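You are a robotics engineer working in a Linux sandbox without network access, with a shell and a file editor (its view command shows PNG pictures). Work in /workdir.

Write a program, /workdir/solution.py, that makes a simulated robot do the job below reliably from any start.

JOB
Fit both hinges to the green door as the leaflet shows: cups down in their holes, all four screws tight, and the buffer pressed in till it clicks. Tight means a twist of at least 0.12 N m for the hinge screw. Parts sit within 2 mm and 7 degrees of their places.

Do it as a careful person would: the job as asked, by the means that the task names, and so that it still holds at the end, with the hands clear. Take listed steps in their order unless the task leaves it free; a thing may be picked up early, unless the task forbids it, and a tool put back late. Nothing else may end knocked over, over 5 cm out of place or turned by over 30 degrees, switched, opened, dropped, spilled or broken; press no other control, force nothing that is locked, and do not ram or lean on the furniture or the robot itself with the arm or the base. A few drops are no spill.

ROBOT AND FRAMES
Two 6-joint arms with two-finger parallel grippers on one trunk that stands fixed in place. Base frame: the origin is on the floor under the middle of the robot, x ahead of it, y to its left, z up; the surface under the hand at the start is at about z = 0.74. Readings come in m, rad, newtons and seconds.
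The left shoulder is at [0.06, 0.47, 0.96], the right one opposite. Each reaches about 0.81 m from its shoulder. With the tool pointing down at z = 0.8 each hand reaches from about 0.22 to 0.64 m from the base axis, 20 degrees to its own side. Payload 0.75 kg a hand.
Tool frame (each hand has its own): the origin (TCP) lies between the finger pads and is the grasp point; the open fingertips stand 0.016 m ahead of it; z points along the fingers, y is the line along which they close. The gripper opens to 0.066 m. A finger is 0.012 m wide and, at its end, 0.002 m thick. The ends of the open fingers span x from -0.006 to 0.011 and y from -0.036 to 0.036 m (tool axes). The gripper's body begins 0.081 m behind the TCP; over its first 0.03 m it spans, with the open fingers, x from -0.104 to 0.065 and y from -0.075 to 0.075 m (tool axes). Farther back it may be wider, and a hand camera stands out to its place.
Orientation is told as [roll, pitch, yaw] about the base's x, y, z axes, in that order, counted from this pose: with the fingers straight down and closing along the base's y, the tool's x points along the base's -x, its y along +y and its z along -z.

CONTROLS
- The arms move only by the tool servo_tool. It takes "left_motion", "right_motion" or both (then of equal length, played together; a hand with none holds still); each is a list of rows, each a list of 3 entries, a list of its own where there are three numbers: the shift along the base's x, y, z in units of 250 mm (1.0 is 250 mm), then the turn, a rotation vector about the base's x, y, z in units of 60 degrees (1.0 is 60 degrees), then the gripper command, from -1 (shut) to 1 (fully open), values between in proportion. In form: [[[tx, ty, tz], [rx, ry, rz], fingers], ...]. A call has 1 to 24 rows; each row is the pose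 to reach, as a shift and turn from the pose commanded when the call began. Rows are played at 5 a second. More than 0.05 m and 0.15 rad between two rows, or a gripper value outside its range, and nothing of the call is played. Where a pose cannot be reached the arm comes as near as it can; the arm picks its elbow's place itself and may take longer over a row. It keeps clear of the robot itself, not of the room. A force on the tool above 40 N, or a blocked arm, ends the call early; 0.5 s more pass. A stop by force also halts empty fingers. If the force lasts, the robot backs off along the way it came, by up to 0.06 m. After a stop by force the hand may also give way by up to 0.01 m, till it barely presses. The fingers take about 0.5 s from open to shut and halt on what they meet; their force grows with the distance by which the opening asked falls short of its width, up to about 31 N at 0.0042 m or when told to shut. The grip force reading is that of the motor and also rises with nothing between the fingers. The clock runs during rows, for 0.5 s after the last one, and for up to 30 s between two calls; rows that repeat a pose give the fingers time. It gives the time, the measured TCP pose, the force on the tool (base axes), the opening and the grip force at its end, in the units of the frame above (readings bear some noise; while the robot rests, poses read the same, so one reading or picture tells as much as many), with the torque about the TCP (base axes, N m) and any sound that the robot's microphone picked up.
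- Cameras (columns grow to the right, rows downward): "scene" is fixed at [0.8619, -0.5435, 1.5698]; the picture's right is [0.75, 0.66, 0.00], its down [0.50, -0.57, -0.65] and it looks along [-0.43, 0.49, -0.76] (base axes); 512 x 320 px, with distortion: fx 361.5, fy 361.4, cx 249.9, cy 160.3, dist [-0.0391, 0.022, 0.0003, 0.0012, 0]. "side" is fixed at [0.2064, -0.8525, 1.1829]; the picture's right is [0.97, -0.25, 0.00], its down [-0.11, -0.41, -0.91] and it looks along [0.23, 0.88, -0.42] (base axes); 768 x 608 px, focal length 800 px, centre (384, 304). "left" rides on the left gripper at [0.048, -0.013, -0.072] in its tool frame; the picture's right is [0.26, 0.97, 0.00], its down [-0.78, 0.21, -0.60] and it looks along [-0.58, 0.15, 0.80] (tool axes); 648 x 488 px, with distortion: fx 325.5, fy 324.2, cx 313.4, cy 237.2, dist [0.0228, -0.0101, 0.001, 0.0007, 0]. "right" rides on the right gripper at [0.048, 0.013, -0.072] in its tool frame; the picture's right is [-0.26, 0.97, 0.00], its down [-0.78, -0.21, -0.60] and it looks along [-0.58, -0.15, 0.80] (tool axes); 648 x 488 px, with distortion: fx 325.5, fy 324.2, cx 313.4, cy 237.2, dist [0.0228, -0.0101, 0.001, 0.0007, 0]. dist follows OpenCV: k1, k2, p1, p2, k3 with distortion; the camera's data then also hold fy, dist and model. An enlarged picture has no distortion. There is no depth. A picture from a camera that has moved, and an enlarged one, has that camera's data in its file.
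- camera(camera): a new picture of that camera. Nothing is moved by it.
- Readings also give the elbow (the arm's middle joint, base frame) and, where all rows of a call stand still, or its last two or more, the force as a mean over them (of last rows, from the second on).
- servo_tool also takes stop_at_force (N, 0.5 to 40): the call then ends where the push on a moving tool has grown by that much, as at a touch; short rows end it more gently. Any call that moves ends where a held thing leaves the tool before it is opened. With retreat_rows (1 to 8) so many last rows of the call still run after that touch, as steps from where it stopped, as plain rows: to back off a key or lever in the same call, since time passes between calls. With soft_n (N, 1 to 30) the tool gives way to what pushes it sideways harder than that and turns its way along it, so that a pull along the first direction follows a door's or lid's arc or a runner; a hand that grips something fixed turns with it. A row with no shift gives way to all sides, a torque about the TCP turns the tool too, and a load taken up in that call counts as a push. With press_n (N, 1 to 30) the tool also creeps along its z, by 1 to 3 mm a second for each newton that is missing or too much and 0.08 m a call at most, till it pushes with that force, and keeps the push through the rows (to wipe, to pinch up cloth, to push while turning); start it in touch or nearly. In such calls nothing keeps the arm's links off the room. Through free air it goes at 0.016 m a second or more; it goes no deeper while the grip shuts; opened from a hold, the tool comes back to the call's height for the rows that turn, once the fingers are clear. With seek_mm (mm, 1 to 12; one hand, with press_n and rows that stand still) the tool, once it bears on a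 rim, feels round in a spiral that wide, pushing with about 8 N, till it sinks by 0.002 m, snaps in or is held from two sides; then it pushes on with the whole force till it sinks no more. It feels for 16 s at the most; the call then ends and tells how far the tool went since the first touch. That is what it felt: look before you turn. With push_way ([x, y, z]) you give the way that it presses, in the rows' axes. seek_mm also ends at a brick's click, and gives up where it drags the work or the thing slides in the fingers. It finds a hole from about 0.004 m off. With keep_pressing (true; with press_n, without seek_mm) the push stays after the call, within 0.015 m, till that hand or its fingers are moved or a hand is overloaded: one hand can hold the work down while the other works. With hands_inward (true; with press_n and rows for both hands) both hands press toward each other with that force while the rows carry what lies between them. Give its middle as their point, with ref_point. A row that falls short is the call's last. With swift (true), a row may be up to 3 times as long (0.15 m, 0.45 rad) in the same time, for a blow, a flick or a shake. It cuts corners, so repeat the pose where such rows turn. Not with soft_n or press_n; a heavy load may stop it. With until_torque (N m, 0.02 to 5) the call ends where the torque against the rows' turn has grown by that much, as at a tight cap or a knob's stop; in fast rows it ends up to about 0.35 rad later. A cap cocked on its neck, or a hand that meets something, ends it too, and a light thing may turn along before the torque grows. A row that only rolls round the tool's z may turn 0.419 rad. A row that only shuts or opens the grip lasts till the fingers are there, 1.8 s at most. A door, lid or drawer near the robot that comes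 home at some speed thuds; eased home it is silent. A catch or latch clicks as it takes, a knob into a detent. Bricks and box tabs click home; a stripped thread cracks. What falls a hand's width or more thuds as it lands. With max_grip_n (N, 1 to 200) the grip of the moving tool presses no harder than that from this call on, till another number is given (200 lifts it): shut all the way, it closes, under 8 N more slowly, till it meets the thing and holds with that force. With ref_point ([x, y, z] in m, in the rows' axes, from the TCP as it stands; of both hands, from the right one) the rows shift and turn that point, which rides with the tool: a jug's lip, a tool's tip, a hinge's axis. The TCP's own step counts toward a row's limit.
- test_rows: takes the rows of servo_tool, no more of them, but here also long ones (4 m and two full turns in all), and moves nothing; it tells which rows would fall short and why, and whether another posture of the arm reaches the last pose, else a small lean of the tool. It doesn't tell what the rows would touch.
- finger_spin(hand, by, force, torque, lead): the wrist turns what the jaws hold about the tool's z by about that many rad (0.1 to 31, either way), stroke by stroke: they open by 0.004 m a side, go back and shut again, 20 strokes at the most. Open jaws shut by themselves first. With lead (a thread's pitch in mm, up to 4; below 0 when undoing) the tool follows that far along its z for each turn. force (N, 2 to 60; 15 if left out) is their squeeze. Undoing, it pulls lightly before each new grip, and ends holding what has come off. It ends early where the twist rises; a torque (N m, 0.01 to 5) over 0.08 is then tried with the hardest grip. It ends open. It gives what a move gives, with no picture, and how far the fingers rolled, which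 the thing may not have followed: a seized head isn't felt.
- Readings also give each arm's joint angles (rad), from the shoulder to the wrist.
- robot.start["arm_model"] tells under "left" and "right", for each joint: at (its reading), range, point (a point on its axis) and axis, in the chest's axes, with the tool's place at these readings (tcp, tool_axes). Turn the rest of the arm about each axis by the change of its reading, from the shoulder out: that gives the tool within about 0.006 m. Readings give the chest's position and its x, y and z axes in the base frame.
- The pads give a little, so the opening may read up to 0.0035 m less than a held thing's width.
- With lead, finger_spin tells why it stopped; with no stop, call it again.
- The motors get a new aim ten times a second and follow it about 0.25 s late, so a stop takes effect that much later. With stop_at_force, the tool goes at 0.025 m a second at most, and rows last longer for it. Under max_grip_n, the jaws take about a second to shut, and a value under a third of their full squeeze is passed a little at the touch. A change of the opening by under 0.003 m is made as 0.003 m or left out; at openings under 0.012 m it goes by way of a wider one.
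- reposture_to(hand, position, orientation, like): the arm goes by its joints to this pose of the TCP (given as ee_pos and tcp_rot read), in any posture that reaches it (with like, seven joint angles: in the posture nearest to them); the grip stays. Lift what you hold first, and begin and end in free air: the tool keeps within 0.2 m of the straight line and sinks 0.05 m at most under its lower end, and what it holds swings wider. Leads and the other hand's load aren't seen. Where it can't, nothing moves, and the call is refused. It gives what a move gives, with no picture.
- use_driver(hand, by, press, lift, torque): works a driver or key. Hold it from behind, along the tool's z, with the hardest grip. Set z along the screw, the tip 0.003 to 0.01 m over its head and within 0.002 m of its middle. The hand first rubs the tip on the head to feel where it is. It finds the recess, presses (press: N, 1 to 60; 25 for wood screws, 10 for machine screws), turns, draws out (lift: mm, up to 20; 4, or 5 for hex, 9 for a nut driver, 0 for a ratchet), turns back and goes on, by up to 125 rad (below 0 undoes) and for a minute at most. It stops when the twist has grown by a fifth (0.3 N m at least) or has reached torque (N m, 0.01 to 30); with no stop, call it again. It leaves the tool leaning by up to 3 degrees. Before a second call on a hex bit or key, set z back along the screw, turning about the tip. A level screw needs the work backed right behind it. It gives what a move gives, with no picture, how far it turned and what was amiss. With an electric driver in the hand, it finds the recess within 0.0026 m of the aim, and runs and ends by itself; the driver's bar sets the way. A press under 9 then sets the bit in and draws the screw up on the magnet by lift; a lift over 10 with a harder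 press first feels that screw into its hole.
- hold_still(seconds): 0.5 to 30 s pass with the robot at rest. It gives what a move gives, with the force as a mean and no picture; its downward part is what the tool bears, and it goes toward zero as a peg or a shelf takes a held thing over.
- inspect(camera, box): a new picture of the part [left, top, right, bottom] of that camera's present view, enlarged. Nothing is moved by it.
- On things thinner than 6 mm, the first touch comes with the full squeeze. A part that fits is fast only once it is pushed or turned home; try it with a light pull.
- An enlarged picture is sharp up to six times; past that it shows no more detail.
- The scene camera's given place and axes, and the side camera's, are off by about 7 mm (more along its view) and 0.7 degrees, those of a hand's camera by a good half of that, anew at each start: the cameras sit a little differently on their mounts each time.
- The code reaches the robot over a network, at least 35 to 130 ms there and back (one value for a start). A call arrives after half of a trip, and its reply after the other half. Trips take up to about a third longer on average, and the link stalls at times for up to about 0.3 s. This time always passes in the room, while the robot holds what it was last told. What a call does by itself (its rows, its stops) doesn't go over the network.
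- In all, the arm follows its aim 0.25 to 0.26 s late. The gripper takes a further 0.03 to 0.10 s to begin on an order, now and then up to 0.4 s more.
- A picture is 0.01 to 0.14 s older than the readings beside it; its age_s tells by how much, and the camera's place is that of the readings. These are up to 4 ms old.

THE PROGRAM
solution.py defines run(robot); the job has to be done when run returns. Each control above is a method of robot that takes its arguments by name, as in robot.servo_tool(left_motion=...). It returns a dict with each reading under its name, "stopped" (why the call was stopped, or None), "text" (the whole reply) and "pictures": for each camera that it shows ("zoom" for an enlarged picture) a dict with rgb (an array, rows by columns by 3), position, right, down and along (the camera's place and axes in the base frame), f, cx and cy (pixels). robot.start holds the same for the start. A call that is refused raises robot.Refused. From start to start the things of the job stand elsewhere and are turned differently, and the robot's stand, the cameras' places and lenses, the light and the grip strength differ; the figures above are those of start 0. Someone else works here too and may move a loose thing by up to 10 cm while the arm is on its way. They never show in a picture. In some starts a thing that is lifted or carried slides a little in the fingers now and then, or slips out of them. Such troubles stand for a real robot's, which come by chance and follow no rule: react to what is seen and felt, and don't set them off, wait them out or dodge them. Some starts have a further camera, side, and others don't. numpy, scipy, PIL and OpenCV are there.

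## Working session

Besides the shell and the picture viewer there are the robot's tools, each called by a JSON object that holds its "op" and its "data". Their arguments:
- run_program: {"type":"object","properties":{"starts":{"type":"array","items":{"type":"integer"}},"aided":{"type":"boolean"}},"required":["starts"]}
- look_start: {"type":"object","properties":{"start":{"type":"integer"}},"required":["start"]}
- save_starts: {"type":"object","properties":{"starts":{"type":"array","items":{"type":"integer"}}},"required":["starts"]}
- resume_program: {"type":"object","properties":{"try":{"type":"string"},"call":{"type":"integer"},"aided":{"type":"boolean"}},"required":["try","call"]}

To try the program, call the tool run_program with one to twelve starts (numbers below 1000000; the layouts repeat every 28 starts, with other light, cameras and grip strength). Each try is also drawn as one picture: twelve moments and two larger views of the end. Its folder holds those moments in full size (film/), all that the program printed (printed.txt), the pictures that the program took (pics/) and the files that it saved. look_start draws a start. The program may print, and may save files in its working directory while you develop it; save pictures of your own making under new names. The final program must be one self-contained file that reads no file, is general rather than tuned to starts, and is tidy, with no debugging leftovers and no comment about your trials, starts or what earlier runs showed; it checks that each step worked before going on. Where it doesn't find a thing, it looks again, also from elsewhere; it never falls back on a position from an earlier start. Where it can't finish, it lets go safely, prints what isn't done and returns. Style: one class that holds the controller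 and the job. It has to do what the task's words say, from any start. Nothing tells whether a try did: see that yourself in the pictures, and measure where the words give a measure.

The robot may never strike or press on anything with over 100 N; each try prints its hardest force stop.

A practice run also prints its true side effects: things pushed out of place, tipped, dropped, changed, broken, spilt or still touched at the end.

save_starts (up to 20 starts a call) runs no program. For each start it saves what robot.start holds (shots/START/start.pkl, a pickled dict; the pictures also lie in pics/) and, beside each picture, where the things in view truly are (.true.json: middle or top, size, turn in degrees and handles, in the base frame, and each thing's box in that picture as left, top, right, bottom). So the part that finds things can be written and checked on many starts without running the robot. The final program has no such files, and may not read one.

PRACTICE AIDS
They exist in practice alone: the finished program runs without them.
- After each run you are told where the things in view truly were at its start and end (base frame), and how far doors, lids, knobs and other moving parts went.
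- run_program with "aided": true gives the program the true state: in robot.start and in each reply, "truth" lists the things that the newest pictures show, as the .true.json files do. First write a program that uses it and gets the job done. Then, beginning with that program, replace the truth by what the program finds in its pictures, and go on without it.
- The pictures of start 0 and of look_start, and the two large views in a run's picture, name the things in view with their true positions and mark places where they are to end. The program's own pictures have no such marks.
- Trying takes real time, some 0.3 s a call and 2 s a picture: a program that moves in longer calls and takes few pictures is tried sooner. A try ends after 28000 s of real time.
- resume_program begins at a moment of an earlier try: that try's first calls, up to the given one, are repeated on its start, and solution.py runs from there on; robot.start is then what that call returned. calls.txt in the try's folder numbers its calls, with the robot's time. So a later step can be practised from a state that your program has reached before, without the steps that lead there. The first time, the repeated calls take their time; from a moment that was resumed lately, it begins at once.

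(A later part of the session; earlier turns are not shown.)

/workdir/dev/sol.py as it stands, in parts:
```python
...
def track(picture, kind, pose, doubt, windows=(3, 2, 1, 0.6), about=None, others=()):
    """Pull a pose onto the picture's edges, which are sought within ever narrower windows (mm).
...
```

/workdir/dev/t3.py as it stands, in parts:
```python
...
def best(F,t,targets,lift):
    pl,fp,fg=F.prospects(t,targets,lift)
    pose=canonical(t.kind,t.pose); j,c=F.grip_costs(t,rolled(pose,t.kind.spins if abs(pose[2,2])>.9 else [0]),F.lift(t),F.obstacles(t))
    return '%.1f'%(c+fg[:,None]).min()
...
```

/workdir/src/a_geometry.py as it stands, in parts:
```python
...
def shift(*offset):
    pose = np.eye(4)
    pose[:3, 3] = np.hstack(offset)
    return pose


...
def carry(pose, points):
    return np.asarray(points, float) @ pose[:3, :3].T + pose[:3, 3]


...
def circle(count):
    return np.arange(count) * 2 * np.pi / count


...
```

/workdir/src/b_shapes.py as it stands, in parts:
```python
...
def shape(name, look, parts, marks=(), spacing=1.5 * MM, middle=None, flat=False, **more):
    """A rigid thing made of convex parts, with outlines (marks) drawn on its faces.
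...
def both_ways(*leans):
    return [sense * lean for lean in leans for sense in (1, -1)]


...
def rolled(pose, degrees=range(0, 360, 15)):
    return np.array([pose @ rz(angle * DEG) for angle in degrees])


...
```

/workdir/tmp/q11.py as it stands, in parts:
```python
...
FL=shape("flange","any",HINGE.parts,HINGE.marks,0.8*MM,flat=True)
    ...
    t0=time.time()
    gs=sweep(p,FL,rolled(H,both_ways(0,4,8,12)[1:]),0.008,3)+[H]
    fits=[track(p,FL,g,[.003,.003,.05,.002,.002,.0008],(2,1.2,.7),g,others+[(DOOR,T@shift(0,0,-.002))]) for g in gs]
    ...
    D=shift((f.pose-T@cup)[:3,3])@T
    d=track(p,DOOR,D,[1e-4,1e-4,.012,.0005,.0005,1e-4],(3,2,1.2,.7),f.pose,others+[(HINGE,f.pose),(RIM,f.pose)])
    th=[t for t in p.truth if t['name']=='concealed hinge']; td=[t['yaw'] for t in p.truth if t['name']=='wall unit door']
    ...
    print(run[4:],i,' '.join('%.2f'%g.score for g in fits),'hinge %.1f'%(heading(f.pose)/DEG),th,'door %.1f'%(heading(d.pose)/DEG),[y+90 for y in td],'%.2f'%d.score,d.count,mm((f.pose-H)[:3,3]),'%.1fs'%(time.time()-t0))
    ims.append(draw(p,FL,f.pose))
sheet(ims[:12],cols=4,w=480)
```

```bash
cd /workdir; python - <<'E'
s=open('tmp/q11.py').read()
a=s.index("    gs=sweep"); b=s.index("    D=shift")
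s=s[:a]+'''    def best(gs,win): return max((track(p,FL,g,[.003,.003,.04,.002,.002,.0008],win,g,others+[(DOOR,T@shift(0,0,-.002))]) for g in gs),key=lambda f:f.score)
    f0=best([H]+[H@shift(carry(rz(a),[.003,0,0])) for a in circle(6)],(2.5,1.5,1,.7))
    f=best(rolled(f0.pose,both_ways(0,3,6,9,12)[1:]),(1.5,1,.7)); f=best(rolled(f.pose,(0,1.5,-1.5)),(1,.7)); fits=[f0,f]
'''+s[b:]
s=s.replace("track(p,DOOR,D","track(p,DC,D").replace("ims=[]","ims=[]; DC=shape('door','green',DOOR.parts,(),0.001,flat=True)")
open('tmp/q11.py','w').write(s)
E
python tmp/q11.py 045_start4 045_start12 | cut -c1-100
```

```text
start4 53 0.72 0.71 hinge -0.9 -1.0 door -1.1 [0.0] 0.96 34 [-0.6 -0.1  0.4] 0.6s
start4 54 0.70 0.72 hinge -1.5 -1.0 door -1.2 [0.0] 0.76 20 [-0.2 -0.   0.6] 0.6s
start4 55 0.66 0.68 hinge 0.5 0.0 door -1.0 [0.0] 0.49 13 [-0.4  0.1  0.6] 0.6s
start4 56 0.50 0.63 hinge -11.4 -10.0 door -0.9 [0.0] 0.00 0 [-0.9  0.6  0. ] 0.6s
start4 57 0.55 0.63 hinge -11.2 -10.0 door -0.9 [0.0] 0.00 0 [-0.6  0.5 -0. ] 0.6s
start4 61 0.41 0.63 hinge -10.8 -11.0 door -0.2 [0.0] 1.00 45 [-0.6 -0.2  0.5] 0.6s
start4 62 0.39 0.62 hinge -9.5 -10.0 door -0.4 [0.0] 0.61 16 [-0.9 -0.7  0.4] 0.6s
start4 63 0.41 0.62 hinge -11.2 -10.0 door -0.5 [0.0] 1.00 43 [-1.2 -0.1  0.1] 0.6s
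start4 74 0.51 0.54 hinge -6.4 -10.0 door 1.3 [0.0] 1.00 25 [ 1.4 -0.   0.3] 0.6s
start4 75 0.50 0.53 hinge -4.1 -10.0 door 2.3 [0.0] 0.66 13 [ 0.7 -0.9 -0.4] 0.5s
start4 76 0.49 0.51 hinge -4.4 -10.0 door 2.4 [0.0] 0.65 14 [ 0.7 -1.3 -0.4] 0.6s
start4 77 0.49 0.49 hinge -4.6 -10.0 door 2.4 [0.0] 0.81 16 [ 0.4 -1.3 -0.2] 0.6s
start4 78 0.64 0.61 hinge -1.2 0.0 door 1.0 [0.0] 0.90 16 [-0.2 -0.8  0.2] 0.6s
start4 79 0.60 0.63 hinge 0.7 0.0 door 0.7 [0.0] 1.00 29 [-0.4  0.2  0.7] 0.6s
start4 88 0.59 0.61 hinge -0.6 0.0 door -0.4 [0.0] 1.00 31 [-0.7 -0.9  0.4] 0.6s
start4 89 0.60 0.65 hinge -1.2 -1.0 door -1.1 [-1.0] 1.00 31 [-1.2 -2.   0.5] 0.6s
start4 90 0.58 0.59 hinge -0.2 -1.0 door -0.7 [-1.0] 1.00 32 [-0.7 -0.9  0.1] 0.5s
start4 91 0.53 0.62 hinge -1.2 -1.0 door -0.9 [-1.0] 1.00 32 [-1.  -1.2  0.5] 0.6s
start4 92 0.56 0.59 hinge -1.3 0.0 door -1.4 [-1.0] 0.94 30 [-1.  -1.3  0.4] 0.6s
start4 93 0.53 0.62 hinge 3.2 2.0 door -2.3 [-1.0] 1.00 29 [-2.1 -1.   0.3] 0.6s
start4 94 0.57 0.56 hinge -0.2 0.0 door -1.3 [-1.0] 1.00 33 [ 0.5  0.5 -0.5] 0.6s
start4 99 0.66 0.67 hinge 0.0 0.0 door -0.6 [-1.0] 0.68 41 [-0.1  0.1  0. ] 0.6s
start4 100 0.66 0.65 hinge -0.5 -2.0 door -0.4 [-1.0] 0.66 30 [-0.1 -0.  -0.5] 0.6s
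start4 101 0.66 0.66 hinge 0.3 -1.0 door -0.3 [-1.0] 0.92 24 [-0.4  0.2  0.3] 0.6s
start4 102 0.69 0.68 hinge -1.1 -1.0 door -0.2 [-1.0] 0.77 48 [-0.3  0.1  0.4] 0.6s
start4 118 0.61 0.63 hinge 0.7 2.0 door -1.0 [-2.0] 0.84 31 [ 0.4  0.1 -0.8] 0.6s
start4 119 0.59 0.61 hinge 0.7 2.0 door -1.3 [-2.0] 0.97 41 [ 0.7  0.7 -0.8] 0.7s
start4 125 0.74 0.70 hinge 1.2 2.0 door -2.1 [-2.0] 0.59 28 [-0.5 -0.2  0.1] 0.6s
start4 126 0.67 0.70 hinge 1.1 2.0 door -0.9 [-2.0] 0.00 0 [-0.2  0.3  0.2] 0.6s
start4 127 0.72 0.67 hinge 0.3 0.0 door -1.5 [-2.0] 0.73 32 [-0.4 -0.1  0.6] 0.6s
start12 46 0.69 0.68 hinge 0.9 1.0 door -0.1 [0.0] 0.49 13 [ 0.1 -0.  -0.2] 0.6s
start12 47 0.67 0.67 hinge 1.0 1.0 door -0.1 [0.0] 0.65 17 [ 0.1  0.  -0.1] 0.6s
start12 48 0.69 0.68 hinge 0.1 0.0 door -0.1 [0.0] 0.00 0 [-0.5 -0.2  0.1] 0.6s
start12 49 0.67 0.68 hinge 0.3 0.0 door 0.0 [0.0] 0.61 16 [-0.3 -0.1 -0. ] 0.6s
start12 50 0.67 0.66 hinge -0.3 0.0 door 0.1 [0.0] 0.61 16 [-0.1 -0.1  0. ] 0.6s
start12 51 0.66 0.68 hinge -0.2 0.0 door -0.2 [0.0] 0.00 0 [-0.3 -0.2  0. ] 0.6s
start12 52 0.68 0.67 hinge -0.0 0.0 door 0.1 [0.0] 1.00 26 [-0.7 -0.2  0.1] 0.6s
start12 53 0.65 0.63 hinge 0.6 0.0 door 0.5 [0.0] 1.00 57 [-0.5 -0.1 -0. ] 0.6s
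start12 54 0.65 0.63 hinge 0.4 0.0 door 0.5 [0.0] 1.00 56 [-0.4 -0.  -0. ] 0.6s
start12 60 0.65 0.65 hinge 0.4 0.0 door -0.2 [0.0] 1.00 40 [-0.5 -0.3  0.1] 0.6s
start12 61 0.68 0.69 hinge -0.3 0.0 door -0.5 [0.0] 1.00 26 [-0.6 -0.4  0.3] 0.6s
start12 62 0.64 0.68 hinge 0.4 0.0 door -0.4 [0.0] 1.00 41 [ 0.3  0.3 -0.4] 0.6s
start12 71 0.62 0.62 hinge 1.7 0.0 door 0.8 [0.0] 1.00 21 [ 0.1 -0.2 -0.4] 0.6s
start12 72 0.61 0.63 hinge 0.6 0.0 door 0.7 [0.0] 1.00 27 [-0.3  0.  -0. ] 0.6s
start12 73 0.57 0.58 hinge 1.8 0.0 door 0.8 [0.0] 1.00 23 [ 0.2 -0.3 -0.4] 0.7s
start12 74 0.61 0.59 hinge 1.6 0.0 door 0.8 [0.0] 1.00 23 [ 0.1 -0.2 -0.3] 0.6s
start12 75 0.54 0.58 hinge 3.3 2.0 door 0.8 [-1.0] 0.93 16 [0.  0.2 0.2] 0.6s
start12 76 0.62 0.64 hinge 2.2 2.0 door 0.4 [-1.0] 1.00 18 [ 0.2 -0.4 -0.7] 0.6s
start12 77 0.59 0.65 hinge 3.2 1.0 door 0.7 [0.0] 0.93 16 [-0.1 -0.3 -0.4] 0.6s
start12 78 0.59 0.61 hinge 1.6 1.0 door 0.9 [0.0] 1.00 42 [-0.7  0.3 -0.3] 0.6s
start12 83 0.65 0.62 hinge 1.7 1.0 door 0.2 [0.0] 1.00 34 [ 0.1  0.3 -1.5] 0.6s
start12 84 0.61 0.60 hinge 0.0 1.0 door 0.2 [0.0] 1.00 30 [-0.2 -0.3 -0.7] 0.6s
start12 85 0.59 0.62 hinge 2.0 1.0 door -0.0 [0.0] 1.00 41 [-0.3 -0.2 -0.9] 0.6s
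start12 90 0.67 0.67 hinge 2.5 1.0 door 0.9 [0.0] 0.64 35 [-0.7  0.  -0.3] 0.6s
start12 91 0.71 0.66 hinge 0.6 1.0 door 0.9 [0.0] 0.54 29 [-0.2  0.  -0.2] 0.6s
start12 92 0.68 0.69 hinge 2.1 2.0 door 0.7 [0.0] 0.45 19 [-0.9 -0.  -0.2] 0.6s
start12 93 0.65 0.64 hinge 2.8 1.0 door 0.8 [0.0] 0.63 27 [-0.9 -0.   0.2] 0.6s
start12 94 0.70 0.65 hinge 2.5 1.0 door 0.8 [-1.0] 0.53 31 [-0.9 -0.  -0.1] 0.6s
start12 95 0.66 0.66 hinge 1.7 1.0 door 0.7 [-1.0] 0.73 25 [-0.4  0.  -0.1] 0.6s
start12 96 0.67 0.68 hinge 2.3 2.0 door 0.6 [-1.0] 0.81 26 [-0.9  0.  -0.1] 0.6s
start12 97 0.67 0.65 hinge 4.2 3.0 door 0.7 [-1.0] 0.70 25 [-1.   0.1 -0.1] 0.6s
start12 98 0.59 0.59 hinge 5.0 3.0 door 0.7 [-1.0] 0.77 30 [-0.8  0.1 -0. ] 0.6s
start12 99 0.62 0.63 hinge 3.8 3.0 door 0.4 [-1.0] 0.85 34 [-0.6  0.1 -0.2] 0.6s
start12 100 0.64 0.65 hinge 4.3 3.0 door 0.6 [-1.0] 0.74 26 [-0.8  0.1 -0.1] 0.6s
start12 101 0.61 0.64 hinge 1.8 3.0 door 0.6 [-1.0] 0.83 30 [-0.1  0.1 -0.3] 0.6s
start12 102 0.65 0.62 hinge 3.3 3.0 door 0.6 [-1.0] 0.74 25 [-1.1  0.1  0.2] 0.6s
start12 103 0.63 0.66 hinge 4.0 3.0 door 0.6 [-1.0] 0.82 27 [-1.1  0.1 -0.1] 0.6s
start12 104 0.66 0.65 hinge 4.6 3.0 door 0.7 [-1.0] 0.83 30 [-1.   0.  -0.1] 0.6s
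start12 105 0.66 0.64 hinge 3.8 3.0 door 0.6 [-1.0] 0.79 30 [-0.6  0.1 -0.2] 0.7s
start12 106 0.63 0.66 hinge 4.8 3.0 door 0.4 [-1.0] 0.69 36 [-0.3 -0.  -0.4] 0.6s
start12 107 0.62 0.64 hinge 4.8 3.0 door 0.4 [-1.0] 1.00 52 [-0.3  0.1 -0.5] 0.6s
start12 108 0.68 0.66 hinge 4.6 3.0 door 1.0 [-1.0] 0.92 29 [ 0.  -0.3 -0.5] 0.6s
start12 123 0.67 0.66 hinge 3.7 3.0 door 1.5 [-1.0] 0.73 41 [-0.5 -0.  -0.1] 0.6s
start12 124 0.69 0.67 hinge 0.7 1.0 door 1.5 [-1.0] 0.53 25 [-0.1 -0.  -0.3] 0.6s
start12 125 0.70 0.70 hinge 1.6 1.0 door 0.9 [-1.0] 0.69 37 [-0.9 -0.1 -0.5] 0.6s
start12 148 0.63 0.64 hinge 4.9 3.0 door 2.0 [2.0] 1.00 67 [ 0.5 -0.2 -0.7] 0.6s
```

```bash
cd /workdir; sed -i 's/\[1e-4,1e-4,.012,.0005,.0005,1e-4\]/[1e-4,1e-4,.05,.002,.002,1e-4]/' tmp/q11.py; python tmp/q11.py 045_start4 045_start12 045_start31 | awk '{d=$9; t=$10; gsub(/[][]/,"",t); if ($12>=14 && $11>0.6) printf "%s:%.1f(%d) ", $2, d-t, $12} END {print ""}'
```

```text
53:-0.3(42) 54:-1.1(20) 61:-0.1(45) 62:-0.5(16) 63:-0.3(43) 74:0.9(25) 75:2.1(20) 76:1.9(22) 77:2.0(21) 78:0.7(16) 79:0.4(29) 88:-0.2(31) 89:0.2(32) 90:0.3(32) 91:0.4(32) 92:0.2(32) 93:-0.5(29) 94:-0.2(33) 99:1.0(42) 100:0.4(30) 101:0.7(24) 102:-0.1(46) 118:0.6(42) 119:0.5(40) 125:0.7(31) 127:0.5(29) 47:0.6(22) 49:0.1(16) 50:0.2(16) 52:0.3(26) 53:0.5(57) 54:0.5(54) 60:0.3(41) 61:-0.3(27) 62:0.2(41) 71:0.7(21) 72:0.6(28) 73:0.6(24) 74:0.6(23) 75:1.7(16) 76:1.4(18) 77:0.6(16) 78:0.4(42) 83:0.1(34) 84:0.1(30) 85:0.2(41) 90:0.6(39) 94:1.1(38) 95:1.7(21) 96:1.5(27) 97:1.6(24) 98:1.7(31) 99:1.1(28) 100:1.5(29) 101:1.5(29) 102:1.5(27) 103:1.6(26) 104:1.5(30) 105:1.4(29) 106:0.9(35) 107:1.3(51) 108:1.3(32) 123:1.8(41) 125:1.0(40) 148:0.2(68) 50:-0.7(53) 52:-6.0(28) 54:-5.2(28) 66:-0.5(29) 67:-0.2(25) 68:-0.4(37) 77:-0.9(35) 78:-0.8(25) 79:-0.7(39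) 88:-0.5(50) 89:-6.6(50) 90:0.2(50) 91:-6.4(47) 92:-0.1(44) 114:0.0(73) 
```

```bash
cd /workdir; python tmp/q11.py 045_start31 | cut -c1-110; awk '$1>=178 && $1<=293' runs/045_start31/log.txt | grep 'tip\|stands\|FAIL\|STEP\|door' | cut -c1-150
```

```text
start31 50 0.62 0.66 hinge -0.7 0.0 door -0.7 [0.0] 1.00 53 [-1.7 -0.4 -0.9] 0.7s
start31 51 0.48 0.45 hinge -0.9 0.0 door -5.2 [0.0] 0.55 28 [ 2.7 -0.9 -0.9] 0.6s
start31 52 0.46 0.46 hinge 0.0 4.0 door -5.0 [1.0] 0.61 28 [ 2.8 -0.3 -0.8] 0.6s
start31 53 0.36 0.37 hinge -2.1 5.0 door 6.2 [2.0] 0.23 10 [ 0.7 -2.1 -0.4] 0.6s
start31 54 0.26 0.33 hinge 4.7 5.0 door -3.2 [2.0] 0.64 28 [-6.1 -0.5 -0.5] 0.5s
start31 66 0.72 0.72 hinge 4.7 5.0 door 1.5 [2.0] 1.00 29 [ 1.1 -0.1 -0.4] 0.5s
start31 67 0.78 0.78 hinge 3.1 4.0 door 1.8 [2.0] 1.00 25 [ 0.9  0.2 -0.3] 0.5s
start31 68 0.69 0.69 hinge 3.6 4.0 door 1.6 [2.0] 0.98 37 [ 0.6 -0.8 -1.3] 0.5s
start31 77 0.61 0.62 hinge -0.8 0.0 door 1.1 [2.0] 1.00 35 [-0.4 -0.6  0.3] 0.6s
start31 78 0.59 0.61 hinge -0.6 0.0 door 1.2 [2.0] 1.00 25 [ 0.6  0.6 -0.3] 0.5s
start31 79 0.58 0.62 hinge -1.1 0.0 door 1.3 [2.0] 1.00 39 [-0.1  0.1  0.4] 0.6s
start31 88 0.67 0.66 hinge -0.3 0.0 door 1.5 [2.0] 1.00 50 [-1.1  0.1  0.4] 0.5s
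start31 89 0.66 0.71 hinge -1.9 1.0 door -4.6 [2.0] 1.00 50 [-2.5  0.2  0.7] 0.5s
start31 90 0.69 0.69 hinge 0.7 0.0 door 1.2 [1.0] 1.00 50 [-4.1 -0.2  0.4] 0.6s
start31 91 0.66 0.70 hinge -3.1 0.0 door -5.4 [1.0] 1.00 47 [-5.3  0.7  0.4] 0.5s
start31 92 0.72 0.71 hinge 0.3 0.0 door 0.9 [1.0] 1.00 44 [-2.1  0.   0.6] 0.5s
start31 114 0.61 0.63 hinge 5.2 4.0 door 2.0 [2.0] 1.00 73 [ 0.8 -0.4 -1.5] 0.9s
178 door True 1.00 [448.1  99.9] -0.31 pic 41
178 STEP set screw 3 stand t=441 real=379
220 door True 0.57 [448.2 102.4] -0.85 pic 49
223 door True 0.65 [448.1 102.2] -0.92 pic 50
223 tip [-0.2  1.2  7.1] ([0.55, 0.192, 0.774], 2)
225 door True 0.59 [448.2 103.2] -1.06 pic 51
225 tip [ 1.5 -0.7  1.8] ([0.553, 0.191, 0.768], 9)
227 door False 0.39 [448.2 103.2] -1.06 pic 52
227 door True 0.52 [445.7 104.6] -1.14 pic 52
227 tip [ 4.5 -0.3 -0.8] ([0.55, 0.193, 0.766], 0)
229 door True 0.40 [446.6 103.1] -1.18 pic 53
229 tip [-3.   2.9 -3. ] ([0.543, 0.194, 0.766], 0)
233 door False 0.22 [446.6 103.1] -1.18 pic 54
233 stands True 0.48 [-7.1 -0.4] [-0.1  1.2 -3.8] ([0.543, 0.194, 0.766], 0) pic 54
233 STEP set screw 4 stand t=556 real=496
274 door False 0.19 [446.6 104.3] -1.18 pic 62
274 door False 0.16 [446.6 104.3] -1.18 pic 62
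274 FAIL the door is not where it was
275 STEP find the door find_door t=647 real=585
279 door True 0.82 [440.1 101.3] 1.36 pic 63
279 STEP set screw 4 stand t=658 real=599
284 door True 0.46 [442.4 100.2] 2.10 pic 65
287 door True 0.57 [441.4 100.3] 2.02 pic 66
287 tip [ 0.8 -0.5  7.3] ([0.541, 0.242, 0.775], 3)
289 door True 0.87 [440.7 100.3] 2.03 pic 67
289 tip [ 0.7 -0.6 -0.4] ([0.54, 0.242, 0.767], 3)
293 door True 0.57 [441.3 100.8] 2.05 pic 68
293 stands True 0.76 [0.4 1.1] [ 0.2  0.1 -0.4] ([0.54, 0.242, 0.766], 0) pic 68
293 STEP set screw 1 stand t=682 real=633
```

```bash
cd /workdir; sed -i 's/^sheet(ims.*/sheet([ims[k] for k in (1,2,3,12,13,14)],cols=3,w=600)/' tmp/q11.py; sed -i 's/ims.append(draw(p,FL,f.pose))/ims.append(draw(p,DC,d.pose,draw(p,FL,f.pose),(0,0,255)))/' tmp/q11.py; python tmp/q11.py 045_start31 >/dev/null
```

```text
(no output)
```

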